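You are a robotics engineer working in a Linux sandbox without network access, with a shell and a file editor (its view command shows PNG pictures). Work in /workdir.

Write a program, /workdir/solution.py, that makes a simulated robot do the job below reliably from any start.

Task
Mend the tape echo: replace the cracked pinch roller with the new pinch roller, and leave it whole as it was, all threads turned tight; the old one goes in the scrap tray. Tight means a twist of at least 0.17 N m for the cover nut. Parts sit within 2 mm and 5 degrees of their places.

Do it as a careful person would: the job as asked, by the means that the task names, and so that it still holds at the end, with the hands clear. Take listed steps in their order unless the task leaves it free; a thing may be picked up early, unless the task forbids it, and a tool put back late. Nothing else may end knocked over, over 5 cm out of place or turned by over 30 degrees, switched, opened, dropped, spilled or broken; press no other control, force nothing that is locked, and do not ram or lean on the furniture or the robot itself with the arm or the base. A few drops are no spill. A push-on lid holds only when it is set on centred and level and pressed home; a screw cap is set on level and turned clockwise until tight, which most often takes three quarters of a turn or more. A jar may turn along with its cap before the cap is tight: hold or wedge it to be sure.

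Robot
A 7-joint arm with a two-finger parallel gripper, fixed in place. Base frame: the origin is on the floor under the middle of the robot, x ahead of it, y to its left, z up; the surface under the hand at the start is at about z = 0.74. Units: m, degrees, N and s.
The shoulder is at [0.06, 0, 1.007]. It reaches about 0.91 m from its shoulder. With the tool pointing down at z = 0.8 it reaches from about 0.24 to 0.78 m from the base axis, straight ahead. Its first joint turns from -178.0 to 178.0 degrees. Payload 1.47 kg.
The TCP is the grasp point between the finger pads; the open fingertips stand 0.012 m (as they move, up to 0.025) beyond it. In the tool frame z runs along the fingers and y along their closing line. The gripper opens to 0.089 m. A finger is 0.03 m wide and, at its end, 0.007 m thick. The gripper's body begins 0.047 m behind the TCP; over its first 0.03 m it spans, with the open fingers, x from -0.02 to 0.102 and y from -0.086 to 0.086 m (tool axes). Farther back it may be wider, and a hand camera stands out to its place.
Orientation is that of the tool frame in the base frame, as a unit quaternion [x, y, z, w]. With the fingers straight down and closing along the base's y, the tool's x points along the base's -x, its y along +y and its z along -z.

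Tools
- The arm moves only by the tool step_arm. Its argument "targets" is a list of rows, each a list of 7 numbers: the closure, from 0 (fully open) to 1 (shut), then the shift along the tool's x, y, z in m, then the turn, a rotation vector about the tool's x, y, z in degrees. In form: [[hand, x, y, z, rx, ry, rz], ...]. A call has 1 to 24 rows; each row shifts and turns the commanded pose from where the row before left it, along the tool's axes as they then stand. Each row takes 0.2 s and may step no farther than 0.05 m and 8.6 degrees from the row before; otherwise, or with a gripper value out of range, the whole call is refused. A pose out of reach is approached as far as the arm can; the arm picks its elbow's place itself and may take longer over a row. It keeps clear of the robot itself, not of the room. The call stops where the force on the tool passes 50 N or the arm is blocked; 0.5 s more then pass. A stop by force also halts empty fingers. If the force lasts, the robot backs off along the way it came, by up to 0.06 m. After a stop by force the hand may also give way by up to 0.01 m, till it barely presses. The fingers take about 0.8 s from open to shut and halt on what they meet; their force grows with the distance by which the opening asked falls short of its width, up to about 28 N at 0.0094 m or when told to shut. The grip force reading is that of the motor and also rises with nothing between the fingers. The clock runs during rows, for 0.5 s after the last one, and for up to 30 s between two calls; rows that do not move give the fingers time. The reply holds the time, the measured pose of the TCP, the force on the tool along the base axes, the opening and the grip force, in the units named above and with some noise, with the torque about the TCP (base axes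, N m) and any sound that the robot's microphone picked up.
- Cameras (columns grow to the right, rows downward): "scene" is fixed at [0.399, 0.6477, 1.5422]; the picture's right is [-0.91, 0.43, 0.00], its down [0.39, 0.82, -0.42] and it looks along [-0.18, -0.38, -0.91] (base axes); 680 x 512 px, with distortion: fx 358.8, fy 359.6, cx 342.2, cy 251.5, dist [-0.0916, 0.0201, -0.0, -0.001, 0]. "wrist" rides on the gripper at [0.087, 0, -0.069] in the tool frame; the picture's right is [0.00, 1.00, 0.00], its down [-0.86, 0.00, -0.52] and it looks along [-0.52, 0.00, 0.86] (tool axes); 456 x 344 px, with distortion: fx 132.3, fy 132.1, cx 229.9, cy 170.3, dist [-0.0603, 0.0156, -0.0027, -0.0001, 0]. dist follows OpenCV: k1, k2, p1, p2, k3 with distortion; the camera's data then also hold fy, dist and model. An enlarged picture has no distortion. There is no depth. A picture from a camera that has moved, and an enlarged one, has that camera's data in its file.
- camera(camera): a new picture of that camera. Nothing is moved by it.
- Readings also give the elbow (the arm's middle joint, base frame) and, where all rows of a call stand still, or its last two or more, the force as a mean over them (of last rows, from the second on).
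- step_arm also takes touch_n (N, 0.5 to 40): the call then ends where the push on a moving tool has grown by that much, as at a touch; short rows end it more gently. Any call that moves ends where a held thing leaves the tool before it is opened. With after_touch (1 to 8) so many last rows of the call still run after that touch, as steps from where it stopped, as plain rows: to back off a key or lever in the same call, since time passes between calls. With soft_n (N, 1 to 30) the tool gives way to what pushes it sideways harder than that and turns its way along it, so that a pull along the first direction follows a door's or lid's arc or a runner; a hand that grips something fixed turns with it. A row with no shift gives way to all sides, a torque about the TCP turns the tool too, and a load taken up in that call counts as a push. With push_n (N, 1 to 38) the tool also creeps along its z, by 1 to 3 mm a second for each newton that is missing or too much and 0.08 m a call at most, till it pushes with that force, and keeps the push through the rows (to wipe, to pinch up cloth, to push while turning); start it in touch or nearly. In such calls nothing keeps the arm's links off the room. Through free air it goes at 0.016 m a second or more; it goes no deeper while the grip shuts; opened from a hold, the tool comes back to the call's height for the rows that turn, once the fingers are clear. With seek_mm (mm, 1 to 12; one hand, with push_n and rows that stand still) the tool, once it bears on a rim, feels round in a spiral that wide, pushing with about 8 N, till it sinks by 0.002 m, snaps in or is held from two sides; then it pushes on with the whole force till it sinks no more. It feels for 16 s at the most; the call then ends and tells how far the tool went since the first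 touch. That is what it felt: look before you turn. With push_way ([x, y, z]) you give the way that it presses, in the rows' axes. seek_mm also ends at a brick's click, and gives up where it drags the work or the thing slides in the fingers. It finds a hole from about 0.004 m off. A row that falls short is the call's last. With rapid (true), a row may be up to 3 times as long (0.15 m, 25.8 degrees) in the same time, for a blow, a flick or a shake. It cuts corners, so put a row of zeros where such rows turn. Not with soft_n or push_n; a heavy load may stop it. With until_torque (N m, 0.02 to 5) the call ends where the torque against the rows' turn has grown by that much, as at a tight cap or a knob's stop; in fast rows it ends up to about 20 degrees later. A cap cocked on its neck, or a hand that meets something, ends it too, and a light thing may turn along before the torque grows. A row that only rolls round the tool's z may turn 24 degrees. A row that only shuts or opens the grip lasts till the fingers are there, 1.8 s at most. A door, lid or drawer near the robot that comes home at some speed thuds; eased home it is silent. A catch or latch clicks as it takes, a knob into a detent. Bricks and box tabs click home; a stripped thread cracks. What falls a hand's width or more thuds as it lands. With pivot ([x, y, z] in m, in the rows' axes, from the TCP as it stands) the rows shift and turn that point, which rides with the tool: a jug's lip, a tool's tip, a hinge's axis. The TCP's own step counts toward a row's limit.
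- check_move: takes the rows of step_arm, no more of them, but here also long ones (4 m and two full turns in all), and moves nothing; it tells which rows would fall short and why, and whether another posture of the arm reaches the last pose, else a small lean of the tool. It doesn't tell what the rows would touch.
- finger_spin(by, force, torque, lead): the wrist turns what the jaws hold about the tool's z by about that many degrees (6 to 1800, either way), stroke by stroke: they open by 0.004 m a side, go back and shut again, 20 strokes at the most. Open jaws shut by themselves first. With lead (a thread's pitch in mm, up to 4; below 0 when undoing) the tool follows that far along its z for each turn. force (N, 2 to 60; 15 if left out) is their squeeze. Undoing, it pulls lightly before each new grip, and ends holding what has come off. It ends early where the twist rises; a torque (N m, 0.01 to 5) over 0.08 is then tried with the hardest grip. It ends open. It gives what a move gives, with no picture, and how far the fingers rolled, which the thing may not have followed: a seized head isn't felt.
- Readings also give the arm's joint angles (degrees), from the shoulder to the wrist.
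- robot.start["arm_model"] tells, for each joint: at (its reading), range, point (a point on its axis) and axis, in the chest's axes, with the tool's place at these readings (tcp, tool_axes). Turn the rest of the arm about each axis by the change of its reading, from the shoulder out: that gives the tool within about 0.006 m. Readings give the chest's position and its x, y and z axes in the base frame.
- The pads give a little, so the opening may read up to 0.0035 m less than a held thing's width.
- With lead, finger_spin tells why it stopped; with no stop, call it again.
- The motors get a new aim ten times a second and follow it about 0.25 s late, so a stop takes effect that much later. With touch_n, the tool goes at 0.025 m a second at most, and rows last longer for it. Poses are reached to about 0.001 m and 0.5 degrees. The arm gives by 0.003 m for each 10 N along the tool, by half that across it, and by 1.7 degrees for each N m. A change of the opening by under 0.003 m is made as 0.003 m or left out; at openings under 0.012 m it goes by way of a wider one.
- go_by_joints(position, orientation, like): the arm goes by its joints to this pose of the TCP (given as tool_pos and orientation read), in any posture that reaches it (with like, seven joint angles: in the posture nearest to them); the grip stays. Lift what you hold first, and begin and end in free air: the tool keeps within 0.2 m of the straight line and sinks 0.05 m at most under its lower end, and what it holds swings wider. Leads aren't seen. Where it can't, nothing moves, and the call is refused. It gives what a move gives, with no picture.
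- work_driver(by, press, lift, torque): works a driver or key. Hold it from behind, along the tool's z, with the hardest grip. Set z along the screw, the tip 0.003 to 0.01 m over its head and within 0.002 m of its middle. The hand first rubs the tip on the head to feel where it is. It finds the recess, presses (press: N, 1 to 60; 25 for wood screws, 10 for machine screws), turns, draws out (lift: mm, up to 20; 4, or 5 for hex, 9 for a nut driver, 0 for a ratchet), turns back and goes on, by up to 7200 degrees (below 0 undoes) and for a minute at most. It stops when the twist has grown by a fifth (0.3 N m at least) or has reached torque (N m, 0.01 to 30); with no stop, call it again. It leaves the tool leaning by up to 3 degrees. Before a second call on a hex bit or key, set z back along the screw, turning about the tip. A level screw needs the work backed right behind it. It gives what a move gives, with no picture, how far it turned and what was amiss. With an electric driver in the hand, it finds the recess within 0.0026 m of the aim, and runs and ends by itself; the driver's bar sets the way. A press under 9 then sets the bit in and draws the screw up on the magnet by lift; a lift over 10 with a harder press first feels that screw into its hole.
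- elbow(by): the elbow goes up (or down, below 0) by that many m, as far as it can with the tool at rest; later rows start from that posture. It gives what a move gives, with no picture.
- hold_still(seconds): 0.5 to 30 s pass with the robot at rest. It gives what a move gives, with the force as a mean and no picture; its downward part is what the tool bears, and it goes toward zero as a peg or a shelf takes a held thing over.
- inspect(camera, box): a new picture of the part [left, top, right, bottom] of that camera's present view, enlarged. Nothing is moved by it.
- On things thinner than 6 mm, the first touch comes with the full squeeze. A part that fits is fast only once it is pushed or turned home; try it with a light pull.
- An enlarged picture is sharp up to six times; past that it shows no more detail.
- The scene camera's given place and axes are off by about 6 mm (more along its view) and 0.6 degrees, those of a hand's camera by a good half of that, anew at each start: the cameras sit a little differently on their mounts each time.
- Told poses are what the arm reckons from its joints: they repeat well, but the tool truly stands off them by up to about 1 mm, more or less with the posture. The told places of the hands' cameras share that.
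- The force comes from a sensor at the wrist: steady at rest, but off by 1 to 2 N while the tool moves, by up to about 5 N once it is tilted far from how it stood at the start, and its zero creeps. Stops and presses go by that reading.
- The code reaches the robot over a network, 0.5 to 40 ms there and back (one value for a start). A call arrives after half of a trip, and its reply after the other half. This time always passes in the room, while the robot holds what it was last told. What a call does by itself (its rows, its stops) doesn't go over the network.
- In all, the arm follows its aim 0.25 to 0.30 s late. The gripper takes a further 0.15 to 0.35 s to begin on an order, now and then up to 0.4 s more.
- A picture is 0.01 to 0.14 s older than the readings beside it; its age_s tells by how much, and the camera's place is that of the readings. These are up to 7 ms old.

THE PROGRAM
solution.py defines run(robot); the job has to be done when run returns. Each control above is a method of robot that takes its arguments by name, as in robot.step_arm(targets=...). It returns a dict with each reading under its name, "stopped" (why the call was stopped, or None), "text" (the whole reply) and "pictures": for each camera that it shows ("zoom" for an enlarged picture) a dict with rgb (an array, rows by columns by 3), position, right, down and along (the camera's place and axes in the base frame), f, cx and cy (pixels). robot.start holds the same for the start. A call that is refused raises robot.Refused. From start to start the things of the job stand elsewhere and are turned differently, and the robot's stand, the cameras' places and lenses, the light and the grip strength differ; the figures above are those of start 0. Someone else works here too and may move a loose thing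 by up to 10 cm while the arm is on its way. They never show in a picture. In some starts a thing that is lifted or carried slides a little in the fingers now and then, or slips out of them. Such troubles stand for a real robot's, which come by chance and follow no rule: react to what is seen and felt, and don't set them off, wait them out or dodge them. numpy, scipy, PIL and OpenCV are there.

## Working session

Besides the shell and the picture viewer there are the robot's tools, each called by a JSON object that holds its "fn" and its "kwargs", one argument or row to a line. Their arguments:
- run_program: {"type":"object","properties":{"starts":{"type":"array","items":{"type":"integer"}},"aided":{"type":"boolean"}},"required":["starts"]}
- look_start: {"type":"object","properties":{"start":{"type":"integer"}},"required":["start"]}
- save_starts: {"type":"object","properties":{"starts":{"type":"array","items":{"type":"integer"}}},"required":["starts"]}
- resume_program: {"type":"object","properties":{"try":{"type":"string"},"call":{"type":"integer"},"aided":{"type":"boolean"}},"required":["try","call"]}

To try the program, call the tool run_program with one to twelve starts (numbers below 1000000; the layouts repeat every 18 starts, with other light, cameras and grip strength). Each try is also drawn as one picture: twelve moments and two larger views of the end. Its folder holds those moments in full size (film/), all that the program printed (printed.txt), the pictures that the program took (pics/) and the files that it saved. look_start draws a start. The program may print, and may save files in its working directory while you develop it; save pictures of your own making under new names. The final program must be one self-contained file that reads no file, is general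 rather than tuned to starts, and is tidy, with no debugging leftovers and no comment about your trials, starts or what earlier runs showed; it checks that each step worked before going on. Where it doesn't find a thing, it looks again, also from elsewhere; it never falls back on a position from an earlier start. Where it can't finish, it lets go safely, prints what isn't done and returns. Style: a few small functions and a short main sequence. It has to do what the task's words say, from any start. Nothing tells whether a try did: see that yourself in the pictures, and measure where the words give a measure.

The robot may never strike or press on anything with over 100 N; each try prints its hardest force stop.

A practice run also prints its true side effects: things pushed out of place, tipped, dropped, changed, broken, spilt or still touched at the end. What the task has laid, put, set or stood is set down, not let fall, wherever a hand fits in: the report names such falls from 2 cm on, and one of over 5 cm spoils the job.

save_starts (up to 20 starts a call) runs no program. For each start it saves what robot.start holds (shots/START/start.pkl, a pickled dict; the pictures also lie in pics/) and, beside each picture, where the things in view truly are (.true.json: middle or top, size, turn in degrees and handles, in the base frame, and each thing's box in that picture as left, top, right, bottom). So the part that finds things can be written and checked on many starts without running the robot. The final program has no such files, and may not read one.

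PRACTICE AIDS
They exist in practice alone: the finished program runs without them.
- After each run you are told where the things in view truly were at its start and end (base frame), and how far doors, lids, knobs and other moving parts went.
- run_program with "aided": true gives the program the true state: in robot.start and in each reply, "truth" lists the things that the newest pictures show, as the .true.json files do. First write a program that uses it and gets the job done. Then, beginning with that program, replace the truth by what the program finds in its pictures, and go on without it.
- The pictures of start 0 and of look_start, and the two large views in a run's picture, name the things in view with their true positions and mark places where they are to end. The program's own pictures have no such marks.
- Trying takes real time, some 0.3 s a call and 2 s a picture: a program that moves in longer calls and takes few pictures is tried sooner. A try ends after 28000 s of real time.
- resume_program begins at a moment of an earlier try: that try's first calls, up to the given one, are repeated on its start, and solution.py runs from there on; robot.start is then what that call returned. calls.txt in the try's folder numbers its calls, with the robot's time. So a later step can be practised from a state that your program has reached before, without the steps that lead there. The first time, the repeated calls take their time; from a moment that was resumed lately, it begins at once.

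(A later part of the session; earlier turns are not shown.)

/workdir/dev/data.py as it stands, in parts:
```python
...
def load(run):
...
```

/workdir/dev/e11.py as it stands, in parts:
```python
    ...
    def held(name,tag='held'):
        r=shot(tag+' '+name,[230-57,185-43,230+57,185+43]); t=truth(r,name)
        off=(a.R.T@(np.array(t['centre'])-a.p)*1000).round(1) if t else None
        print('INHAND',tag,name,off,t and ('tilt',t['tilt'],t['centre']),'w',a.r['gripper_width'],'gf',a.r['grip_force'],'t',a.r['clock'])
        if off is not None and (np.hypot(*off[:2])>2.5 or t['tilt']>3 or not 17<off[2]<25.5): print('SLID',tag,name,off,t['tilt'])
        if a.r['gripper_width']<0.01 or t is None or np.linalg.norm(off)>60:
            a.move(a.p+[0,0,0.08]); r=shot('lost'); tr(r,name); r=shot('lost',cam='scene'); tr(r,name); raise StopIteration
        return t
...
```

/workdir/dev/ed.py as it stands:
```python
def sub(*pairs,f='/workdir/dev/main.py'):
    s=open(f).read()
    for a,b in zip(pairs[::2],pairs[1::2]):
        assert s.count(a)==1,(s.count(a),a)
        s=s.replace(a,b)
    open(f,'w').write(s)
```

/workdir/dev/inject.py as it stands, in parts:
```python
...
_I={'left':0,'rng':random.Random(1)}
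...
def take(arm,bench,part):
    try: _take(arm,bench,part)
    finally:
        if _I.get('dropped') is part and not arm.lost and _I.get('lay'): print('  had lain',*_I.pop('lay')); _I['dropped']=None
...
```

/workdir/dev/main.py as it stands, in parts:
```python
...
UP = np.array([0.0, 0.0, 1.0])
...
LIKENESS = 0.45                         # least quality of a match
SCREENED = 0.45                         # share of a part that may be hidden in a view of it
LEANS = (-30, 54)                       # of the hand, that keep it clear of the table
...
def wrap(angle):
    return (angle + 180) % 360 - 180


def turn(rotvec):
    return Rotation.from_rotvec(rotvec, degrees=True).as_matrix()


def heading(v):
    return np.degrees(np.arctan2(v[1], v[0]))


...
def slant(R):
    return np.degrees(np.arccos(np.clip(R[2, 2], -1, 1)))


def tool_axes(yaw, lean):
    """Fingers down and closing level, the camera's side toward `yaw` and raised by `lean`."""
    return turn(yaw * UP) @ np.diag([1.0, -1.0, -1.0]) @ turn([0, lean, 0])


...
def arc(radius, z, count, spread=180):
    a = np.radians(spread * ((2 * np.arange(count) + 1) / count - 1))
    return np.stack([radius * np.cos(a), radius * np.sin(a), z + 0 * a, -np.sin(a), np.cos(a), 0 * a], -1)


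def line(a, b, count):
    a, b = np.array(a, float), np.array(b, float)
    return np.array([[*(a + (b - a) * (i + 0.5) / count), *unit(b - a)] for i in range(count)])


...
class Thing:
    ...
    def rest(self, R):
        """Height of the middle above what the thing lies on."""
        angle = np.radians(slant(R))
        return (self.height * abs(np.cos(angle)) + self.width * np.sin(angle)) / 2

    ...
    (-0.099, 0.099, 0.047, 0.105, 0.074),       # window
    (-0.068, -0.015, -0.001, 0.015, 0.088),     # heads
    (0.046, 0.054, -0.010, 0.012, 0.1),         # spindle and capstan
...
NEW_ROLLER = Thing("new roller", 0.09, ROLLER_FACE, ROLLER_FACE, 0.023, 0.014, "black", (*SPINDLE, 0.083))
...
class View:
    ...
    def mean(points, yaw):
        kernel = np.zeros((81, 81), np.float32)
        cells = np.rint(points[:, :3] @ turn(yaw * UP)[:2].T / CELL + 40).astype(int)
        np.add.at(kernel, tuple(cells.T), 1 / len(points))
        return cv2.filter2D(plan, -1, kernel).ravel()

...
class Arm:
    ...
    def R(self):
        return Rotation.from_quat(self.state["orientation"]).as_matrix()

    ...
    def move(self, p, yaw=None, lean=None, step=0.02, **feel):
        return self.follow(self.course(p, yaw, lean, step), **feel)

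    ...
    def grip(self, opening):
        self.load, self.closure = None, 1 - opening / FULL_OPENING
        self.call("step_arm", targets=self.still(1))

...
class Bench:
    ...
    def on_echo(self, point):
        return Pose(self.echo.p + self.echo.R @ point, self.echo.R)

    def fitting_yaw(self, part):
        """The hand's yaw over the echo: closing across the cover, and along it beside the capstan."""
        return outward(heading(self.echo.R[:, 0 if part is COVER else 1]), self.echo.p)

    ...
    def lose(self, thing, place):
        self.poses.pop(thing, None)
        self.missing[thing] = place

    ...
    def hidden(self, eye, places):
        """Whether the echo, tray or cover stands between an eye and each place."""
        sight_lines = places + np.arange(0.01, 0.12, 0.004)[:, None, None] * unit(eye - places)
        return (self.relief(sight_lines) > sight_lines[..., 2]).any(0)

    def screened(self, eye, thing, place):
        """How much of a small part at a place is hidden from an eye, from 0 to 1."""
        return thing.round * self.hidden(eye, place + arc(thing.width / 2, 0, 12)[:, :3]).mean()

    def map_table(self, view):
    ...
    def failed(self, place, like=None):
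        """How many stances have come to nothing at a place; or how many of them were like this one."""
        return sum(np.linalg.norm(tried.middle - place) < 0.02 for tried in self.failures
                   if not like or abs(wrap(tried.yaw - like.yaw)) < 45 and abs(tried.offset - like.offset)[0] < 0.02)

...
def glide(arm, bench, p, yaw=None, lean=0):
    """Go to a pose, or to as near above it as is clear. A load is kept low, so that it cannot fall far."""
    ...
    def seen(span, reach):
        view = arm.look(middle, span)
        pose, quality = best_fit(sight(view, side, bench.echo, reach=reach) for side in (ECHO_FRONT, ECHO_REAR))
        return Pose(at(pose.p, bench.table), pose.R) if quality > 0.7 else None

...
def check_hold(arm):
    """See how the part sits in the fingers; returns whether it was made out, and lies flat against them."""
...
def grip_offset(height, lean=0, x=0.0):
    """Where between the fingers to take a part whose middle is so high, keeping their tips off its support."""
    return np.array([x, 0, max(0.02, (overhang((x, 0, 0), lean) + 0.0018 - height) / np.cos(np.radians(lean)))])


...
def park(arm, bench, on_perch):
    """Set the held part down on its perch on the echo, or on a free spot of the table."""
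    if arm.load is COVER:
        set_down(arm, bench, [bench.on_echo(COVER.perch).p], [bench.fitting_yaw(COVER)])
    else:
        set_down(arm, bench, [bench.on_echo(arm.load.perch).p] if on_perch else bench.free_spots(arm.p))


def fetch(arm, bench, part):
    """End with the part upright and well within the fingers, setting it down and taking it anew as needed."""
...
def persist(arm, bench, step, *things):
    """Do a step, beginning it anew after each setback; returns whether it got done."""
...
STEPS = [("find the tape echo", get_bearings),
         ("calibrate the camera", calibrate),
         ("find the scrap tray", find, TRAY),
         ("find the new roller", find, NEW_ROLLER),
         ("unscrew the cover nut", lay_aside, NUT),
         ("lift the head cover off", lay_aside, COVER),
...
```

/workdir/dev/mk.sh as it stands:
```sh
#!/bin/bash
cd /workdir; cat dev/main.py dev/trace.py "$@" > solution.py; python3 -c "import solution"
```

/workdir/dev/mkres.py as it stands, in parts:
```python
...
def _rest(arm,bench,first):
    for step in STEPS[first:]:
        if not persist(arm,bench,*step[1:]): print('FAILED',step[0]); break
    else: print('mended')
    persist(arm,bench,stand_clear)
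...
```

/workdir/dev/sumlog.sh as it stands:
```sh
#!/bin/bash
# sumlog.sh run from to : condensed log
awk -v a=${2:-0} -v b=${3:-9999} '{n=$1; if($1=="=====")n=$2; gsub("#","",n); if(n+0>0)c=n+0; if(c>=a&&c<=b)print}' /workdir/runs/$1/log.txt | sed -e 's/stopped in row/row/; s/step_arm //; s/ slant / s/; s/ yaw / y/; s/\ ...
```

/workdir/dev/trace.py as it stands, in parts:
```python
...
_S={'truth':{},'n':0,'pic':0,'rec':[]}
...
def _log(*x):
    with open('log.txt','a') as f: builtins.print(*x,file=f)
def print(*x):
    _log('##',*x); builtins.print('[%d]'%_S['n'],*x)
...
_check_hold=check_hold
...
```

```bash
cd /workdir; dev/sumlog.sh 035_start13 515 690 170 | grep -v "hold_still" | grep "pin_down\|best_stance\|Setb\|touch\|hold \[\|DROP\|track\|changes" | head -50
```

```text
 #517 new roller q 0.78 [0.4728 0.3216 0.7594] s0 y-71.9 err [-40.2 -152.4 12.4] tilt 0 hold [1. 0.1 19.9] tilt -0.0 kept 0.77 slid 0.78
!! DROP 520 new roller at [-3. 3. 139.] None 0.0
## Setback: injected drop of the new roller
 524 changes new roller ['err [-113.6 -399.2 76.3] tilt 0', 'err [-65.1 -328.3 65.8] tilt 0', 'err [-57.1 -340.3 116.3] tilt 0', 'err [-43.1 -156.3 0.3] tilt 0', 'err [-4
 537 pin_down new roller [0.4401 0.1372 0.866 ] err [-72.9 -336.8 119. ] tilt 0 M 0.00
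 549 pin_down new roller [0.4207 0.1532 0.8167] err [-92.3 -320.8 69.7] tilt 0 M 0.16
 595 pin_down new roller [0.355 0.0448 0.7504] err [-158. -429.2 3.4] tilt 0 M 0.00
 609 track [-0.4 -1.6 1.3] F [0.0, -0.2, -0.2] [0.3534, 0.1554, 1.0156] 12
 620 pin_down new roller [0.6274 0.2637 0.7316] err [114.4 -210.3 -15.4] tilt 0 M 0.18
 647 pin_down new roller [0.4478 0.1421 0.8173] err [-65.2 -331.9 70.3] tilt 0 M 0.63
 656 best_stance new roller at [0.4482 0.142 0.8173] rel 43 lean 0 x -0.006 [65, 65, 3, 0, 0, 0]
 659 {'touch_n': 5} t 1047.5 [0.4541, 0.1402, 0.8802] F [0.3, -0.4, 0.3] w 0.0391 gf 0.0 row 3: touch 
## Setback: something is in the hand's way
 668 best_stance new roller at [0.4478 0.1419 0.8172] rel -137 lean 0 x 0.006 [65, 65, 3, 0, 0, 0]
 671 {'touch_n': 5} t 1063.3 [0.4544, 0.1391, 0.8807] F [0.0, -0.4, 0.8] w 0.0388 gf 0.2 row 3: touch 
## Setback: something is in the hand's way
 680 best_stance new roller at [0.4481 0.1421 0.8172] rel -137 lean 0 x 0.006 [65, 65, 3, 0, 0, 0]
 683 track [0.2 0.7 3.1] F [0.1, -0.7, 4.1] [0.4538, 0.1405, 0.8803] 3
 685 {'touch_n': 5} t 1084.6 [0.4539, 0.1407, 0.8804] F [0.2, -0.5, 1.5] w 0.0395 gf 0.1 row 2: touch 
## Setback: something is in the hand's way
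```

View /workdir/runs/035_start13/film.png

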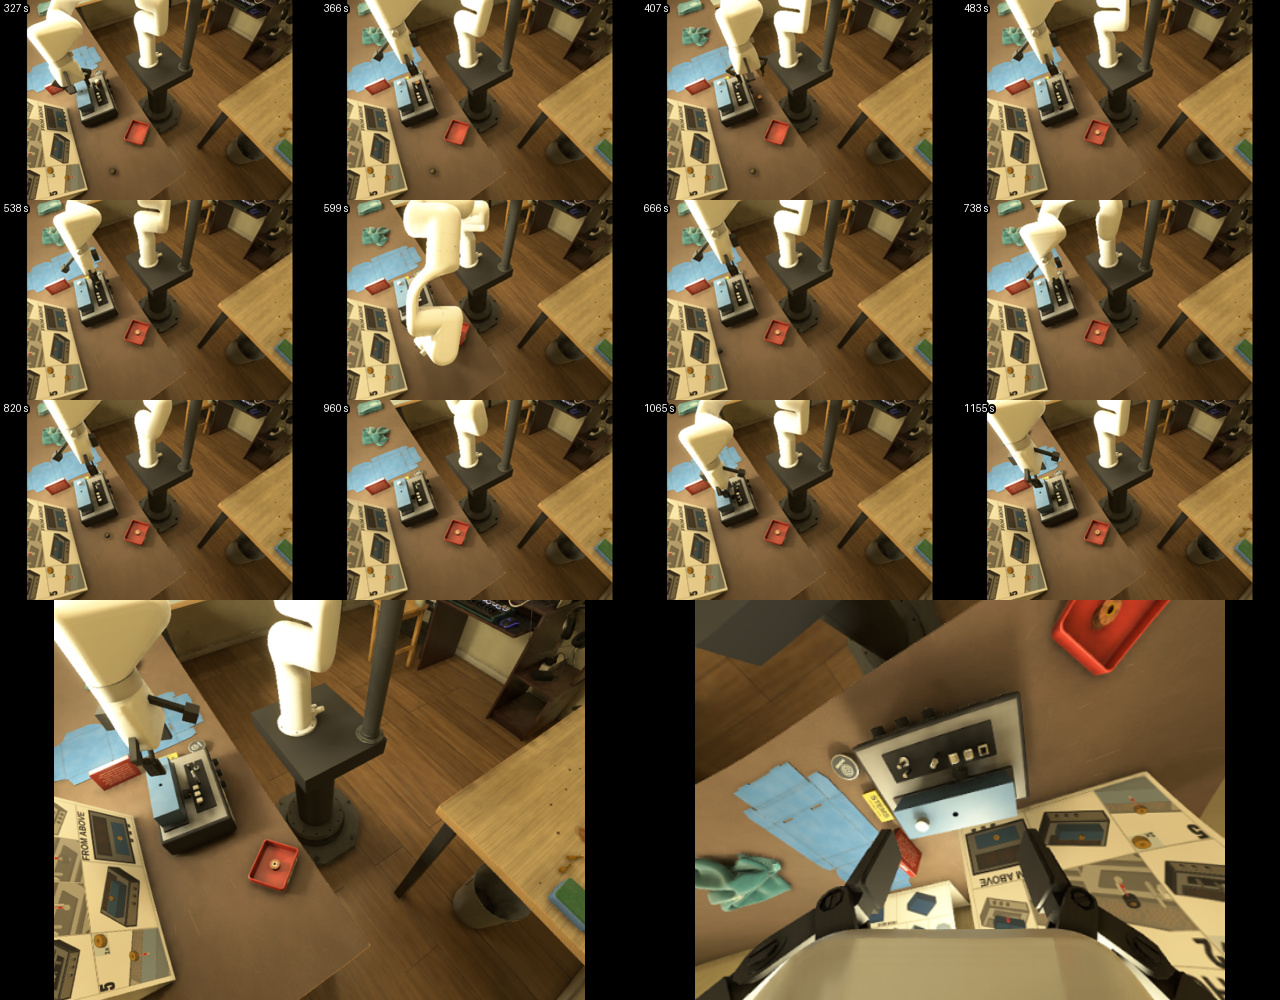

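```bash
cd /workdir && python3 - <<'EOF'
import sys; sys.path.insert(0,'dev')
from ed import sub
sub('''Hold = namedtuple("Hold", "offset tilt")    # a part's middle in the tool's axes; the lean that sets it upright
Stance = namedtuple("Stance", "middle yaw lean offset")     # of the hand about a part's middle
''','''Stance = namedtuple("Stance", "middle yaw lean offset")     # of the hand about a part's middle
# A held part's middle in the tool's axes, the lean that sets it upright and, if it is held by
# its faces rather than its rim, the way that its top looks along the closing line.
Hold = namedtuple("Hold", "offset tilt facing", defaults=[0])
''',
'(0, 0, 0.087), (0, 0.076, 0.074))','(0, 0, 0.087), (0, 0.084, 0.074))',
'(-0.035, 0.076, 0.074)','(-0.035, 0.083, 0.074)',
'(0.05, 0.076, 0.116)','(0.05, 0.08, 0.116)',
'''        if self.load and self.opening < self.load.width - 0.01:''','''        if self.load and self.opening < self.girth(self.load) - 0.008:''',
'''    def held_pose(self):''','''    def girth(self, part):
        """The opening that a part takes up, as it is held."""
        return part.height if self.hold.facing else part.width

    def held_pose(self):''',
'''    def failed(self, place, like=None):
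        """How many stances have come to nothing at a place; or how many of them were like this one."""
        return sum(np.linalg.norm(tried.middle - place) < 0.02 for tried in self.failures
                   if not like or abs(wrap(tried.yaw - like.yaw)) < 45 and abs(tried.offset - like.offset)[0] < 0.02)
''','''    def failed(self, place):
        """The stances that have come to nothing at a place."""
        return [tried for tried in self.failures if np.linalg.norm(tried.middle - place) < 0.02]
''',
'0.1 * self.failed(place) +','0.1 * len(self.failed(place)) +',
'''        return crowding + twist / 100 + 30 * bench.failed(stance.middle, stance)
''','''        unlike = [np.linalg.norm([wrap(tried.yaw - stance.yaw) / 45, (tried.lean - stance.lean) / 45,
                                  (tried.offset - stance.offset)[0] / part.width * 2.5])
                  for tried in bench.failed(stance.middle)]
        return crowding + twist / 100 + 36 * np.exp(-np.array(unlike)).sum()
''',
'''    part, (offset, tilt) = arm.load, arm.hold
    view =''','''    part, (offset, tilt, facing) = arm.load, arm.hold
    if facing:
        return False
    view =''',
'''def upright_lean(part, R, yaw, lean):
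    """The lean at which a part with these axes stands upright, if taken at this yaw and lean."""
    x, _, z = R[:, 2] @ tool_axes(yaw, lean)
    tilt = np.degrees(np.arctan2(x, -z))
    return wrap(2 * (tilt - np.mean(LEANS))) / 2 + np.mean(LEANS) if part.top is part.under else tilt
''','''def hold_on(part, R, yaw, lean, offset):
    """How a part with these axes is held if taken at this yaw and lean."""
    x, y, z = R[:, 2] @ tool_axes(yaw, lean)
    tilt = np.degrees(np.arctan2(x, -z))
    if part.round and abs(y) > 0.7:
        return Hold(offset, 90, np.sign(y))
    return Hold(offset, wrap(2 * (tilt - np.mean(LEANS))) / 2 + np.mean(LEANS) if part.top is part.under else tilt)
''',
'''    arm.hold = Hold((seen.p - arm.p) @ R * (1, 0, 1), upright_lean(part, seen.R, yaw, lean))''',
'''    arm.hold = hold_on(part, seen.R, yaw, lean, (seen.p - arm.p) @ R * (1, 0, 1))''',
'''    return loose_grips(part, middle, R)
''','''    stances = loose_grips(part, middle, R, bench.fitting_yaw(part))
    if abs(slant(R) - 90) < 40:     # by its faces, if it has rolled against something
        yaws = heading(R[:, 2]) + np.array([75, 90, 105, -75, -90, -105])
        stances += [(Stance(middle, yaw, lean, grip_offset(part.rest(R), lean, x)), -50 - abs(lean) / 6 - 600 * abs(x))
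                    for yaw, lean, x in product(yaws, (-15, 0, 15), ASIDE)]
    return stances
''',
'''def loose_grips(part, middle, R):
    """The ways to take a loose round part; one that lies wrong is best taken so that it can be tipped."""''',
'''def loose_grips(part, middle, R, first_yaw=0):
    """The ways to take a loose round part by its rim; one that lies wrong is best taken so that it can be tipped."""''',
'''    yaws = range(0, 360, 10) if abs(slant(R) - 90) > 75 else heading(R[:, 2]) + np.array([0, 180])
    for yaw, lean, x in product(yaws, range(LEANS[0], LEANS[1], 15), (0, -0.006, 0.006, -0.0115, 0.0115)):
        hold = Hold(grip_offset(part.rest(R), lean, x), upright_lean(part, R, yaw, lean))
''','''    yaws = first_yaw + np.arange(0, 360, 10) if abs(slant(R) - 90) > 70 else heading(R[:, 2]) + np.array([0, 180])
    for yaw, lean, x in product(yaws, range(LEANS[0], LEANS[1], 15), ASIDE):
        hold = hold_on(part, R, yaw, lean, grip_offset(part.rest(R), lean, x))
''',
'''TWIST = 0.28 ''','''ASIDE = np.linspace(-0.0115, 0.0115, 9)  # of a small part from the middle of the fingers
TWIST = 0.28 ''',
'''    return turn(yaw * UP) @ turn([0, np.sign(inclination)''','''    return turn((yaw - 90 * hold.facing) * UP) @ turn([0, np.sign(inclination)''',
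'''    if not -0.004 < arm.opening - part.width < (''','''    if not -0.004 < arm.opening - arm.girth(part) < (''')
EOF
grep -n "upright_lean\|\.failed(" dev/main.py; tail -3 runs/035_start13/calls.txt; python3 - <<'EOF'
import pickle
r=pickle.load(open('/workdir/runs/035_start13/rec.pkl','rb'))
for x in r[::40]: print(x[0],{k:v['centre'] for k,v in x[9].items() if 'roller' in k})
EOF
ls runs/035_start13/pics | tail -5
```

```text
628:        doubt = 0.1 * len(self.failed(place)) + 0.5 * (place[2] - self.table < level - 0.04)
961:                  for tried in bench.failed(stance.middle)]
735 1151.3 s step_arm
736 1153.3 s step_arm
737 1154.7 s step_arm
141 {'new pinch roller': [0.513, 0.474, 0.747], 'roller cap': [0.476, 0.066, 0.861], 'cracked pinch roller': [0.4, 0.074, 0.823]}
264 {'new pinch roller': [0.513, 0.474, 0.747], 'roller cap': [0.476, 0.066, 0.861], 'cracked pinch roller': [0.349, 0.387, 0.751]}
389 {'new pinch roller': [0.513, 0.474, 0.747], 'roller cap': [0.476, 0.066, 0.861], 'cracked pinch roller': [0.349, 0.387, 0.751]}
528 {'new pinch roller': [0.513, 0.474, 0.747], 'roller cap': [0.476, 0.066, 0.861], 'cracked pinch roller': [0.349, 0.387, 0.751]}
630 {'new pinch roller': [0.513, 0.474, 0.747], 'roller cap': [0.476, 0.066, 0.861], 'cracked pinch roller': [0.349, 0.387, 0.751]}
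773_zoom.png
774_zoom.json
774_zoom.png
775_zoom.json
775_zoom.png
```

```bash
cd /workdir && cat > dev/x7.py <<'EOF'
def to_table(arm,bench,part):
    if not arm.load: take(arm,bench,part)
    check_hold(arm); park(arm,bench,False)
def _drop_at(arm,bench,part,p,lean):
    """fetch the part and let it fall at a place on the echo"""
    fetch(arm,bench,part); q=bench.on_echo(p).p; yaw=bench.fitting_yaw(part)
    glide(arm,bench,q-tool_axes(yaw,lean)@arm.hold.offset,yaw,lean); arm.move(q-tool_axes(yaw,lean)@arm.hold.offset,yaw,lean)
    arm.grip(0.05); arm.robot.hold_still(seconds=0.5); bench.lose(part,q); _I['dropped']=part; _I['bench']=bench
    arm.move(arm.p+0.03*UP)
def experiment(arm,bench):
    ok=all(persist(arm,bench,*s[1:]) for s in STEPS[5:8])
    for p,lean in (((-0.03,0.012,0.115),40),((-0.05,0.025,0.11),-30),((0.0,0.006,0.14),0),((0.05,0.014,0.125),20),((-0.04,-0.002,0.11),0),((-0.04,0.03,0.1),50)):
        if ok:
            n=_S['n']; ok=persist(arm,bench,lambda a,b:_drop_at(a,b,NEW_ROLLER,p,lean)) and persist(arm,bench,to_table,NEW_ROLLER); print('TRIAL',p,ok,_S['n']-n)
    if ok: _rest(arm,bench,8)
    else: persist(arm,bench,stand_clear)
EOF
python3 dev/mkres.py 026_start13 87 inject.py x7.py
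```

```text
(no output)
```

{"fn": "resume_program", "kwargs": {
  "try": "026_start13",
  "call": 87,
  "aided": true
}}

```text
start 13: the program ran to its end; ended at 716 s after 331 calls; force stops 0; side effects: echo roller is still touched; picture: runs/036_start13/film.png
truly, at the start (base frame, m): tape echo middle [0.447, 0.119, 0.8], turned -97.0 degrees; new pinch roller middle [0.513, 0.474, 0.747], turned 156.0 degrees; head cover middle [0.412, 0.123, 0.827], turned -97.0 degrees; cover nut middle [0.412, 0.123, 0.855], turned -97.0 degrees; scrap tray top [0.35, 0.387, 0.744], turned -141.0 degrees; scrap tray middle [0.35, 0.387, 0.753], turned -141.0 degrees
truly, at the end (base frame, m): tape echo middle [0.447, 0.119, 0.8], turned -97.0 degrees; new pinch roller middle [0.441, 0.103, 0.828], turned -6.0 degrees; head cover middle [0.494, 0.114, 0.835], turned -98.0 degrees; roller cap middle [0.485, 0.065, 0.861], turned -75.0 degrees; cracked pinch roller middle [0.349, 0.387, 0.751], turned 7.0 degrees; scrap tray top [0.35, 0.387, 0.744], turned -141.0 degrees; tape echo time knob middle [0.359, 0.13, 0.778], turned to 135.0 degrees (shut 0.0, open 270.0); tape echo repeat knob middle [0.353, 0.088, 0.778], turned to 135.0 degrees (shut 0.0, open 270.0); tape echo mix knob middle [0.348, 0.047, 0.778], turned to 135.0 degrees (shut 0.0, open 270.0); memory stick pack middle [0.47, -0.065, 0.748], turned -6.0 degrees; badge tin middle [0.37, -0.065, 0.749], turned -78.0 degrees; cased cassette middle [0.6, -0.079, 0.775], turned 0.0 degrees; blue card box left side middle [0.483, -0.151, 0.741], turned to 0.0 degrees (shut 90.0, open 0.0); blue card box left front ear middle [0.382, -0.151, 0.741], turned to -0.0 degrees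 (shut 90.0, open 0.0); tape echo leaflet middle [0.708, 0.27, 0.873], turned -93.0 degrees; scrap tray middle [0.35, 0.387, 0.753], turned -141.0 degrees
truly, parts that move: tape echo time knob turns from 0 (shut) to 270 (open) degrees: 135 at the start, 135 to 135 on the way, 135 at the end; tape echo repeat knob turns from 0 (shut) to 270 (open) degrees: 135 at the start, 135 to 135 on the way, 135 at the end; tape echo mix knob turns from 0 (shut) to 270 (open) degrees: 135 at the start, 135 to 135 on the way, 135 at the end; blue card box left front ear turns from 90 (shut) to 0 (open) degrees: -0 at the start, -0 to -0 on the way, -0 at the end; blue card box left side turns from 90 (shut) to 0 (open) degrees: 0 at the start, 0 to 0 on the way, 0 at the end; blue card box left back ear turns from 90 (shut) to 0 (open) degrees: 0 at the start, 0 to 0 on the way, 0 at the end; blue card box front wall turns from 90 (shut) to 0 (open) degrees: -0 at the start, -0 to -0 on the way, -0 at the end; blue card box left lid wing turns from 90 (shut) to 0 (open) degrees: 0 at the start, 0 to 0 on the way, 0 at the end
[221]   had lain [-34.  40.  78.] 137
[221] Setback: the new roller does not lie as it did
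[234] Setback: the new roller does not lie as it did
[248] Setback: something is in the hand's way
[260] Setback: something is in the hand's way
[285] TRIAL (-0.03, 0.012, 0.115) True 116
[336]   had lain [-56.  41.  78.] 37
[336] Setback: the new roller does not lie as it did
[364] TRIAL (-0.05, 0.025, 0.11) True 79
[418]   had lain [18. 32. 77.] 90
[418] a,b:_drop_at(a,b,NEW_ROLLER,p,lean)) and persist(arm,bench,to_table,NEW_ROLLER); print('TRIAL',p,ok,_S['n']-n)
                                                                                    ~~~~~~~^^^^^^^^^^^^^^^^^^^^^^^^^^^^^^^
  File "solution.py", line 1445, in persist
    r=_persist(arm,bench,step,*things)
  File "solution.py", line 1340, in persist
    step(arm, bench, *things)
    ~~~~^^^^^^^^^^^^^^^^^^^^^
  File "solution.py", line 1507, in to_table
    check_hold(arm); park(arm,bench,False)
    ~~~~~~~~~~^^^^^
  File "solution.py", line 1437, in check_hold
    _S['m']=[]; r=_check_hold(arm); v=_S['m'][0][0]; _see(v,arm.load,arm.held_pose(),max(m[2] for m in _S['m']),'hold %s tilt %.1f kept %.2f slid %.2f'%((arm.hold.offset*1000).round(1),arm.hold.tilt,_S['m'][0][2],_S['m'][1][2])); return r
                                      ~~~~~~~^^^
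IndexError: list index out of range
```

```bash
cd /workdir && python3 - <<'EOF'
import sys; sys.path.insert(0,'dev')
from ed import sub
sub("_S['m']=[]; r=_check_hold(arm); v=","_S['m']=[]; r=_check_hold(arm)\n    if not _S['m']: _log('   held by faces',arm.opening); return r\n    v=",f='/workdir/dev/trace.py')
EOF
dev/sumlog.sh 036_start13 200 285 170 | grep -v "hold_still\|tape echo" | head -50; dev/sumlog.sh 036_start13 325 345 170 | grep -v "hold_still\|tape echo"; dev/sumlog.sh 036_start13 405 420 170 | grep -v "hold_still\|tape echo" | head -5
```

```text
 #200 new roller q 0.36 [0.6012 0.285 0.7537] s66 y-3.5 err [145.2 132. -64.3] tilt 137 M 0.00 D 0.00
 #201 new roller q 0.44 [0.6073 0.3932 0.7537] s66 y-3.2 err [151.3 240.2 -64.3] tilt 137 M 0.00 D 0.00
 #202 new roller q 0.31 [0.611 0.4188 0.7518] s90 y178.2 err [155. 265.8 -66.2] tilt 137 M 0.00 D 0.00
 #203 new roller q 0.32 [0.4001 0.0747 0.8233] s0 y-156.2 err [-55.9 -78.3 5.3] tilt 137 M 0.00 D 0.00
 #204 new roller q 0.72 [0.4572 0.1518 0.8254] s44 y176.5 err [1.2 -1.2 7.4] tilt 137 M 0.56 D 0.00
 #206 new roller q 0.93 [0.4565 0.1529 0.8185] s42 y177.0 err [0.5 -0.1 0.5] tilt 137 M 0.71 D 0.00
 #209 new roller q 0.89 [0.4566 0.1524 0.8181] s42 y176.9 err [0.6 -0.6 0.1] tilt 137 M 0.62 D 0.00
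 210 pin_down new roller [0.4566 0.1528 0.8187] err [0.6 -0.2 0.7] tilt 137 M 0.66
 #215 new roller q 0.87 [0.4565 0.1529 0.8193] s43 y177.0 err [0.5 -0.1 1.3] tilt 137 M 0.70 
 217 best_stance new roller at [0.4565 0.153 0.8187] rel 24 lean 15 x 0.009 [15, 3, 7, 0, 0, 0]
 #221 new roller q 0.35 [0.454 0.1536 0.8172] s90 y157.4 err [-2. 0.6 -0.8] tilt 137 M 0.00 
## had lain [-34. 40. 78.] 137
## Setback: the new roller does not lie as it did
 #228 new roller q 0.88 [0.4566 0.1528 0.8192] s43 y177.0 err [0.6 -0.2 1.2] tilt 137 M 0.70 
 230 best_stance new roller at [0.4566 0.1529 0.8187] rel 24 lean 15 x 0.006 [15, 7, 7, 0, 0, 0]
 #234 new roller q 0.42 [0.4561 0.1531 0.817 ] s28 y-179.2 err [0.1 0.1 -1. ] tilt 137 M 0.00 
## Setback: the new roller does not lie as it did
 #241 new roller q 0.88 [0.4566 0.153 0.8192] s43 y176.8 err [0.6 0. 1.2] tilt 137 M 0.71 
 243 best_stance new roller at [0.4566 0.1531 0.8187] rel 24 lean 0 x 0.009 [15, 7, 3, 0, 0, 0]
 248 {'touch_n': 5} t 495.2 [0.4471, 0.153, 0.8535] F [-0.4, -0.7, 2.3] w 0.0388 gf 0.0 row 3: touch 
## Setback: something is in the hand's way
 #255 new roller q 0.87 [0.4568 0.1528 0.8192] s43 y176.9 err [0.8 -0.2 1.2] tilt 137 M 0.68 
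 257 best_stance new roller at [0.4568 0.1529 0.8187] rel 24 lean 45 x -0.006 [65, 15, 7, 3, 0, 0]
 260 {'touch_n': 5} t 508.6 [0.4192, 0.1547, 0.8713] F [0.7, 0.0, 0.0] w 0.0388 gf 0.1 row 4: touch 
## Setback: something is in the hand's way
 262 track [0.5 -1.9 -1.2] F [0.3, -0.2, 0.0] [0.419, 0.1545, 0.9005] 8
 #267 new roller q 0.86 [0.4568 0.1527 0.8192] s43 y177.0 err [0.8 -0.3 1.2] tilt 137 M 0.68 
 269 best_stance new roller at [0.4567 0.1528 0.8187] rel 24 lean 0 x 0.006 [15, 15, 1, 0, 0, 0]
 #277 new roller q 0.28 [0.4573 0.1525 0.8312] s43 y176.9 err [1.3 0.5 1.2] tilt 138 hold [6. -0. 20.1] tilt -42.7 kept 0.28 slid 0.28
 279 best_stance new roller at [0.48 0.34 0.7497] rel -66 lean -30 x 0.006 [0, 0, 0, 0, 1, 0]
 #281 new roller q 0.80 [0.48 0.3395 0.7884] s12 y-73.6 err [0. 0.5 0.4] tilt 168 hold [5.5 -0.3 20.1] tilt -42.3 kept 0.76 slid 0.80
 283 {'touch_n': 2.5} t 548.6 [0.4788, 0.3453, 0.7696] F [-0.3, -0.4, 0.8] w 0.022 gf 28.2 row 11: touch 
## TRIAL (-0.03, 0.012, 0.115) True 116
===== 285 <lambda> t 551.6
 325 pin_down new roller [0.4587 0.1756 0.8182] err [-0.3 0.6 0.2] tilt 37 M 0.72
 #330 new roller q 0.90 [0.4585 0.1763 0.8171] s36 y172.1 err [-0.5 1.3 -0.9] tilt 37 M 0.70 
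 332 best_stance new roller at [0.4586 0.176 0.8182] rel 32 lean 15 x 0.003 [15, 7, 7, 0, 0, 0]
 #336 new roller q 0.44 [0.4587 0.1754 0.8171] s30 y172.8 err [-0.3 0.4 -0.9] tilt 37 M 0.00 
## had lain [-56. 41. 78.] 37
## Setback: the new roller does not lie as it did
 #343 new roller q 0.90 [0.4585 0.1761 0.8171] s36 y172.2 err [-0.5 1.1 -0.9] tilt 37 M 0.70 
 345 best_stance new roller at [0.4586 0.1758 0.8182] rel -148 lean -15 x -0.003 [15, 7, 7, 0, 0, 0]
 #409 new roller q 0.79 [0.4411 0.1024 0.8173] s90 y-98.5 err [0.1 0.4 0.3] tilt 90 M 0.65 
 411 best_stance new roller at [0.4411 0.1024 0.8173] rel 24 lean 0 x 0.000 [7, 7, 3, 0, 0, 0]
 416 {'touch_n': 5} t 712.8 [0.4411, 0.1023, 0.8382] F [0.1, -0.5, 0.9] w 0.0391 gf 0.1 row 5: touch 
## had lain [18. 32. 77.] 90
## a,b:_drop_at(a,b,NEW_ROLLER,p,lean)) and persist(arm,bench,to_table,NEW_ROLLER); print('TRIAL',p,ok,_S['n']-n)
```

```bash
cd /workdir && python3 - <<'EOF'
import sys; sys.path.insert(0,'dev')
from ed import sub
sub('SCREENED = 0.45 ','SCREENED = 0.15 ',
'''        """How much of a small part at a place is hidden from an eye, from 0 to 1."""
        return thing.round * self.hidden(eye, place + arc(thing.width / 2, 0, 12)[:, :3]).mean()
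''','''        """How much of a small loose part at a place is hidden from an eye, from 0 to 1."""
        loose = thing.round and np.linalg.norm(place - self.on_echo(thing.seat).p) > 0.008
        return loose * self.hidden(eye, place + arc(thing.width / 2, 0, 12)[:, :3]).mean()
''',
'(-0.068, -0.015, -0.001, 0.015, 0.088)','(-0.068, -0.015, -0.001, 0.017, 0.088)')
sub('for p,lean in (((-0.03,0.012,0.115),40),((-0.05,0.025,0.11),-30),((0.0,0.006,0.14),0),','for p,lean in (((0.0,0.006,0.14),0),((-0.02,0.006,0.14),0),',f='/workdir/dev/x7.py')
EOF
python3 dev/mkres.py 026_start13 87 inject.py x7.py
```

```text
(no output)
```

{"fn": "resume_program", "kwargs": {
  "try": "026_start13",
  "call": 87,
  "aided": true
}}

```text
start 13: the program ran to its end; ended at 1262 s after 714 calls; force stops 0; side effects: none; picture: runs/037_start13/film.png
truly, at the start (base frame, m): tape echo middle [0.447, 0.119, 0.8], turned -97.0 degrees; new pinch roller middle [0.513, 0.474, 0.747], turned 156.0 degrees; head cover middle [0.412, 0.123, 0.827], turned -97.0 degrees; cover nut middle [0.412, 0.123, 0.855], turned -97.0 degrees; scrap tray top [0.35, 0.387, 0.744], turned -141.0 degrees; scrap tray middle [0.35, 0.387, 0.753], turned -141.0 degrees
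truly, at the end (base frame, m): tape echo middle [0.447, 0.119, 0.8], turned -97.0 degrees; head cover middle [0.411, 0.123, 0.827], turned -97.0 degrees; cover nut middle [0.45, 0.13, 0.817], turned -109.0 degrees; cracked pinch roller middle [0.352, 0.389, 0.751], turned 15.0 degrees; scrap tray top [0.35, 0.387, 0.744], turned -141.0 degrees; tape echo time knob middle [0.359, 0.13, 0.778], turned to 135.0 degrees (shut 0.0, open 270.0); tape echo repeat knob middle [0.353, 0.088, 0.778], turned to 135.0 degrees (shut 0.0, open 270.0); tape echo mix knob middle [0.348, 0.047, 0.778], turned to 135.0 degrees (shut 0.0, open 270.0); memory stick pack middle [0.47, -0.065, 0.748], turned -6.0 degrees; badge tin middle [0.37, -0.065, 0.749], turned -78.0 degrees; cased cassette middle [0.6, -0.079, 0.775], turned 0.0 degrees; tape echo leaflet middle [0.708, 0.27, 0.873], turned -93.0 degrees; blue card box left side middle [0.483, -0.151, 0.741], turned to 0.0 degrees (shut 90.0, open 0.0); scrap tray middle [0.35, 0.387, 0.753], turned -141.0 degrees; blue card box left front ear middle [0.382, -0.151, 0.741], turned to -0.0 degrees (shut 90.0, open 0.0); blue card box left lid wing middle [0.679, -0.161, 0.741], turned to 0.0 degrees (shut 90.0, open 0.0)
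truly, parts that move: tape echo time knob turns from 0 (shut) to 270 (open) degrees: 135 at the start, 135 to 135 on the way, 135 at the end; tape echo repeat knob turns from 0 (shut) to 270 (open) degrees: 135 at the start, 135 to 135 on the way, 135 at the end; tape echo mix knob turns from 0 (shut) to 270 (open) degrees: 135 at the start, 135 to 135 on the way, 135 at the end; blue card box left side turns from 90 (shut) to 0 (open) degrees: 0 at the start, 0 to 0 on the way, 0 at the end; blue card box left front ear turns from 90 (shut) to 0 (open) degrees: -0 at the start, -0 to -0 on the way, -0 at the end; blue card box left lid wing turns from 90 (shut) to 0 (open) degrees: 0 at the start, 0 to 0 on the way, 0 at the end; blue card box left back ear turns from 90 (shut) to 0 (open) degrees: 0 at the start, 0 to 0 on the way, 0 at the end; blue card box front wall turns from 90 (shut) to 0 (open) degrees: -0 at the start, -0 to -0 on the way, -0 at the end
[221]   had lain [-17.  39.  77.] 30
[221] Setback: something is in the hand's way
[246] TRIAL (0.0, 0.006, 0.14) True 77
[303]   had lain [-20.   6.  96.] 0
[312] TRIAL (-0.02, 0.006, 0.14) True 66
[330] Setback: the new roller has left the fingers
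[428]   had lain [44. 34. 76.] 23
[437] TRIAL (0.05, 0.014, 0.125) True 125
[493]   had lain [-40. -10.  81.] 90
[502] TRIAL (-0.04, -0.002, 0.11) True 65
[556]   had lain [-40.  37.  77.] 26
[565] TRIAL (-0.04, 0.03, 0.1) True 63
[679] Setback: the cover nut has left the fingers
[710] Setback: something is in the hand's way
[726] Setback: something is in the hand's way
[740] Setback: something is in the hand's way
[756] Setback: something is in the hand's way
[769] Setback: something is in the hand's way
[784] Setback: something is in the hand's way
[799] Setback: something is in the hand's way
[799] FAILED screw the cover nut tight
```

```bash
cd /workdir && dev/sumlog.sh 037_start13 668 800 170 | grep -v "hold_still\|tape echo\|M 0.00\|track" | head -50; python3 dev/rp.py 037_start13 3 400 $(grep "cover nut q" runs/037_start13/log.txt | awk '{n=substr($1,2)+0; if(n>690&&n<712&&$5>0.6)print n}' | tail -3)
```

```text
 669 best_stance cover nut at [0.4864 0.1506 0.8213] rel 7 lean 0 x 0.000 [1, 1, 0, 0, 1, 0]
 #673 cover nut q 0.72 [0.4864 0.1499 0.8213] s0 y19.0 err [0.4 -0.1 0.3] tilt 0 M 0.50 
 #678 cover nut q 0.79 [0.4865 0.1499 0.8332] s2 y-170.2 err [0.5 -0.1 0.2] tilt 0 hold [0. 0.1 20.1] tilt -2.4 kept 0.61 slid 0.79
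 679 {} t 1101.4 [0.4245, 0.1286, 0.9006] F [0.2, 0.0, 0.0] w 0.0 gf 22.2 row 6: the held thing left the tool 
## Setback: the cover nut has left the fingers
 686 changes cover nut ['err [-38.7 -8.9 37.3] tilt 90', 'err [0.9 0.8 -5.2] tilt 90', 'err [20.9 22.8 3.3] tilt 90', 'err [152.9 60.8 -70.7] tilt 90', 'err [42.9 14.8 3.
 #688 cover nut q 0.63 [0.4494 0.1333 0.8173] s90 y-23.1 err [-0.6 0.3 -0.7] tilt 90 M 0.42 D 0.00
 #694 cover nut q 0.77 [0.4501 0.1337 0.8183] s90 y-25.3 err [0.1 0.7 0.3] tilt 90 M 0.52 D 0.00
 #697 cover nut q 0.75 [0.4497 0.1332 0.8167] s90 y-23.0 err [-0.3 0.2 -1.3] tilt 90 M 0.55 D 0.00
 698 pin_down cover nut [0.4501 0.1337 0.8173] err [0.1 0.7 -0.7] tilt 90 M 0.54
 #703 cover nut q 0.68 [0.4496 0.133 0.8173] s90 y-22.7 err [-0.4 0. -0.7] tilt 90 M 0.49 
 705 best_stance cover nut at [0.4497 0.133 0.8173] rel 42 lean -30 x 0.000 [65, 65, 1, 0, 0, 3]
 #709 cover nut q 0.56 [0.4473 0.1338 0.8177] s90 y-22.0 err [-2.7 0.8 -0.3] tilt 90 M 0.31 
 710 {'touch_n': 5} t 1133.1 [0.4708, 0.1249, 0.8583] F [0.9, -0.2, 0.3] w 0.0391 gf 0.0 row 5: touch 
## Setback: something is in the hand's way
 #718 cover nut q 0.67 [0.4502 0.1302 0.8173] s90 y-21.4 err [0.2 0.2 0.3] tilt 90 M 0.43 
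 720 best_stance cover nut at [0.4502 0.1302 0.8173] rel 40 lean -15 x -0.011 [65, 15, 0, 0, 1, 0]
 #724 cover nut q 0.63 [0.4499 0.1296 0.8173] s90 y-19.5 err [-0.1 -0.4 0.3] tilt 90 M 0.40 
 726 {'touch_n': 5} t 1152.1 [0.4674, 0.1231, 0.8414] F [0.0, -0.6, 1.3] w 0.0391 gf 0.4 row 5: touch 
## Setback: something is in the hand's way
 #733 cover nut q 0.70 [0.4501 0.1301 0.8173] s90 y-19.7 err [0.1 0.1 0.3] tilt 90 M 0.48 
 735 best_stance cover nut at [0.4501 0.1301 0.8173] rel -142 lean 15 x 0.011 [65, 15, 0, 0, 0, 0]
 740 {'touch_n': 5} t 1171.4 [0.4668, 0.1244, 0.8415] F [-0.1, -0.5, 1.5] w 0.0391 gf 0.1 row 5: touch 
## Setback: something is in the hand's way
 #748 cover nut q 0.75 [0.4504 0.13 0.8173] s90 y-20.0 err [0.4 -0. 0.3] tilt 90 M 0.53 
 750 best_stance cover nut at [0.4504 0.13 0.8173] rel 38 lean -15 x -0.011 [65, 15, 0, 0, 1, 0]
 #754 cover nut q 0.63 [0.4501 0.1298 0.8174] s90 y-17.5 err [0.1 -0.2 0.4] tilt 90 M 0.40 
 756 {'touch_n': 5} t 1192.3 [0.4675, 0.1231, 0.8414] F [-0.4, -0.4, 0.8] w 0.0384 gf 0.0 row 5: touch 
## Setback: something is in the hand's way
 #763 cover nut q 0.70 [0.4499 0.1301 0.8173] s90 y-19.1 err [-0.1 0.1 0.3] tilt 90 M 0.47 
 765 best_stance cover nut at [0.4499 0.1301 0.8173] rel -142 lean -15 x 0.011 [15, 65, 3, 0, 0, 0]
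 769 {'touch_n': 5} t 1209.7 [0.4469, 0.131, 0.8752] F [0.2, -0.4, 1.2] w 0.0388 gf 0.1 row 3: touch 
## Setback: something is in the hand's way
 #776 cover nut q 0.66 [0.4501 0.1299 0.8173] s90 y-20.4 err [0.1 -0.1 0.3] tilt 90 M 0.46 
 778 best_stance cover nut at [0.4501 0.1299 0.8173] rel -141 lean 45 x -0.003 [65, 3, 1, 0, 0, 65]
 #782 cover nut q 0.66 [0.4507 0.1304 0.8173] s90 y-21.0 err [0.7 0.4 0.3] tilt 90 M 0.42 
 784 {'touch_n': 5} t 1237.8 [0.4721, 0.1228, 0.8428] F [1.5, -0.7, 0.0] w 0.0391 gf 0.1 row 4: touch 
## Setback: something is in the hand's way
 #792 cover nut q 0.77 [0.4504 0.1301 0.8173] s90 y-19.0 err [0.4 0.1 0.3] tilt 90 M 0.54 
 794 best_stance cover nut at [0.4504 0.1301 0.8173] rel 37 lean -30 x 0.011 [65, 65, 0, 0, 0, 1]
 #798 cover nut q 0.66 [0.4501 0.1298 0.8175] s90 y-19.1 err [0.1 -0.2 0.5] tilt 90 M 0.41 
 799 {'touch_n': 5} t 1257.8 [0.4635, 0.1253, 0.8651] F [0.4, -0.3, 1.9] w 0.0391 gf 0.1 row 5: touch 
## Setback: something is in the hand's way
## FAILED screw the cover nut tight
===== 799 stand_clear t 1257.8
```

View /workdir/dev/a.png

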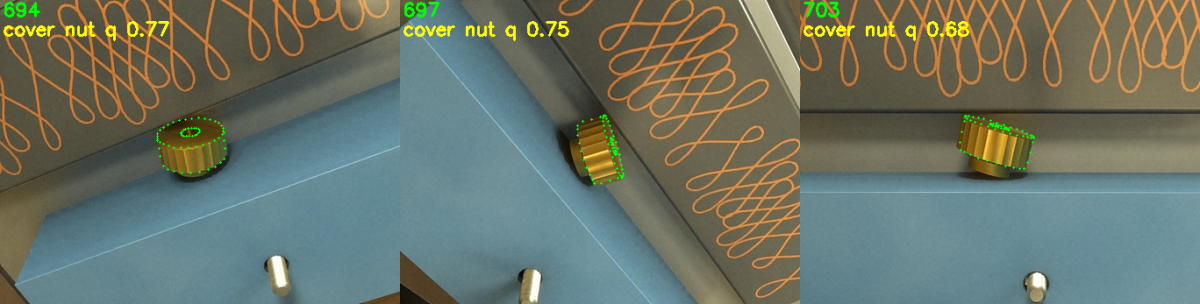

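```bash
cd /workdir && sed -n '/^def overhang/,/^def reach_for/p' dev/main.py
```

```text
def overhang(offset, lean):
    """How far the fingertips reach below the middle of a part between them."""
    s, c = np.sin(np.radians(lean)), np.cos(np.radians(lean))
    return (FINGERTIP - offset[2]) * c + HALF_FINGER * abs(s) + offset[0] * s


def grip_offset(height, lean=0, x=0.0):
    """Where between the fingers to take a part whose middle is so high, keeping their tips off its support."""
    return np.array([x, 0, max(0.02, (overhang((x, 0, 0), lean) + 0.0018 - height) / np.cos(np.radians(lean)))])


def hold_on(part, R, yaw, lean, offset):
    """How a part with these axes is held if taken at this yaw and lean."""
    x, y, z = R[:, 2] @ tool_axes(yaw, lean)
    tilt = np.degrees(np.arctan2(x, -z))
    if part.round and abs(y) > 0.7:
        return Hold(offset, 90, np.sign(y))
    return Hold(offset, wrap(2 * (tilt - np.mean(LEANS))) / 2 + np.mean(LEANS) if part.top is part.under else tilt)


def along_cover(bench, pose):
    """The yaw along the cover that keeps it the same way round as on the echo."""
    usual = bench.fitting_yaw(COVER)
    return usual + wrap(2 * (heading(pose.R[:, 0]) - usual)) / 2


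def well_held(hold):
    return abs(hold.tilt) < 9 and abs(hold.offset[0]) < 0.008 and hold.offset[2] < FINGERTIP + 0.002


def settles_at(inclination):
    """How a round part comes to lie if let go at this angle from upright: 0, 90 or 180, or None if in doubt."""
    inclination = abs(wrap(inclination))
    return 0 if inclination < 36 else 90 if 70 < inclination < 110 else 180 if inclination > 144 else None


def landings(part, hold):
    """Leans at which to set a held part down, the height of its middle then, and the merit: upright is best."""
    for lean in [np.clip(hold.tilt, *LEANS), *(range(LEANS[0], LEANS[1] + 1, 12) if part.round else ())]:
        inclination = abs(wrap(lean - hold.tilt))
        lie, rest = settles_at(inclination), part.rest(turn([0, inclination, 0]))
        if lie is not None:
            height = max(rest, overhang(hold.offset, lean))
            yield lean, height, -abs(inclination - lie) / 2 - lie / 2.5 * (part is not OLD_ROLLER) - 700 * (height - rest)


def grips(bench, part):
    """The ways to take a part, with their merits."""
    middle, R = bench.poses[part]
    if part is COVER:           # beside its middle if the stud is in the way there
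        aside = (0,) if bench.seated(part) else (0, -0.03, 0.03)
        yaw = along_cover(bench, bench.poses[part])
        return [(Stance(middle, yaw, 0, grip_offset(part.height / 2, 0, x)), -600 * abs(x)) for x in aside]
    if bench.seated(part):
        return [(Stance(middle, bench.fitting_yaw(part), 0, grip_offset(part.height / 2)), 0)]
    stances = loose_grips(part, middle, R, bench.fitting_yaw(part))
    if abs(slant(R) - 90) < 40:     # by its faces, if it has rolled against something
        yaws = heading(R[:, 2]) + np.array([75, 90, 105, -75, -90, -105])
        stances += [(Stance(middle, yaw, lean, grip_offset(part.rest(R), lean, x)), -50 - abs(lean) / 6 - 600 * abs(x))
                    for yaw, lean, x in product(yaws, (-15, 0, 15), ASIDE)]
    return stances


def loose_grips(part, middle, R, first_yaw=0):
    """The ways to take a loose round part by its rim; one that lies wrong is best taken so that it can be tipped."""
    stances = []
    yaws = first_yaw + np.arange(0, 360, 10) if abs(slant(R) - 90) > 70 else heading(R[:, 2]) + np.array([0, 180])
    for yaw, lean, x in product(yaws, range(LEANS[0], LEANS[1], 15), ASIDE):
        hold = hold_on(part, R, yaw, lean, grip_offset(part.rest(R), lean, x))
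        if hold.offset[2] < FINGERTIP - 0.0012:
            merit = max(merit for _, _, merit in landings(part, hold)) - 14 * (not well_held(hold))
            stances.append((Stance(middle, yaw, lean, hold.offset), merit - abs(lean) / 6 - 600 * abs(x)))
    return stances


def let_go(hold, yaw, lean):
    """The axes with which a part comes to lie if let go at this yaw and lean."""
    inclination = wrap(hold.tilt - lean)
    return turn((yaw - 90 * hold.facing) * UP) @ turn([0, np.sign(inclination) * (settles_at(inclination) or 0), 0])


def placings(bench, part, hold, places, yaws):
    """The ways to set a part down, with their merits; one left on its edge needs room to be tipped further."""
    hindrance, stances = hindrances(bench, part), []
    for (lean, height, merit), (rank, place), yaw in product(landings(part, hold), enumerate(places), yaws):
        lie = let_go(hold, yaw, lean)
        if part is not OLD_ROLLER and abs(slant(lie) - 90) < 1:
            merit += 30 + max(worth - hindrance(grip) for grip, worth in loose_grips(part, place + part.rest(lie) * UP, lie))
        stances.append((Stance(place + height * UP, yaw, lean, hold.offset), merit - 3 * rank))
    return stances


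def reach_for(arm, bench, part):
```

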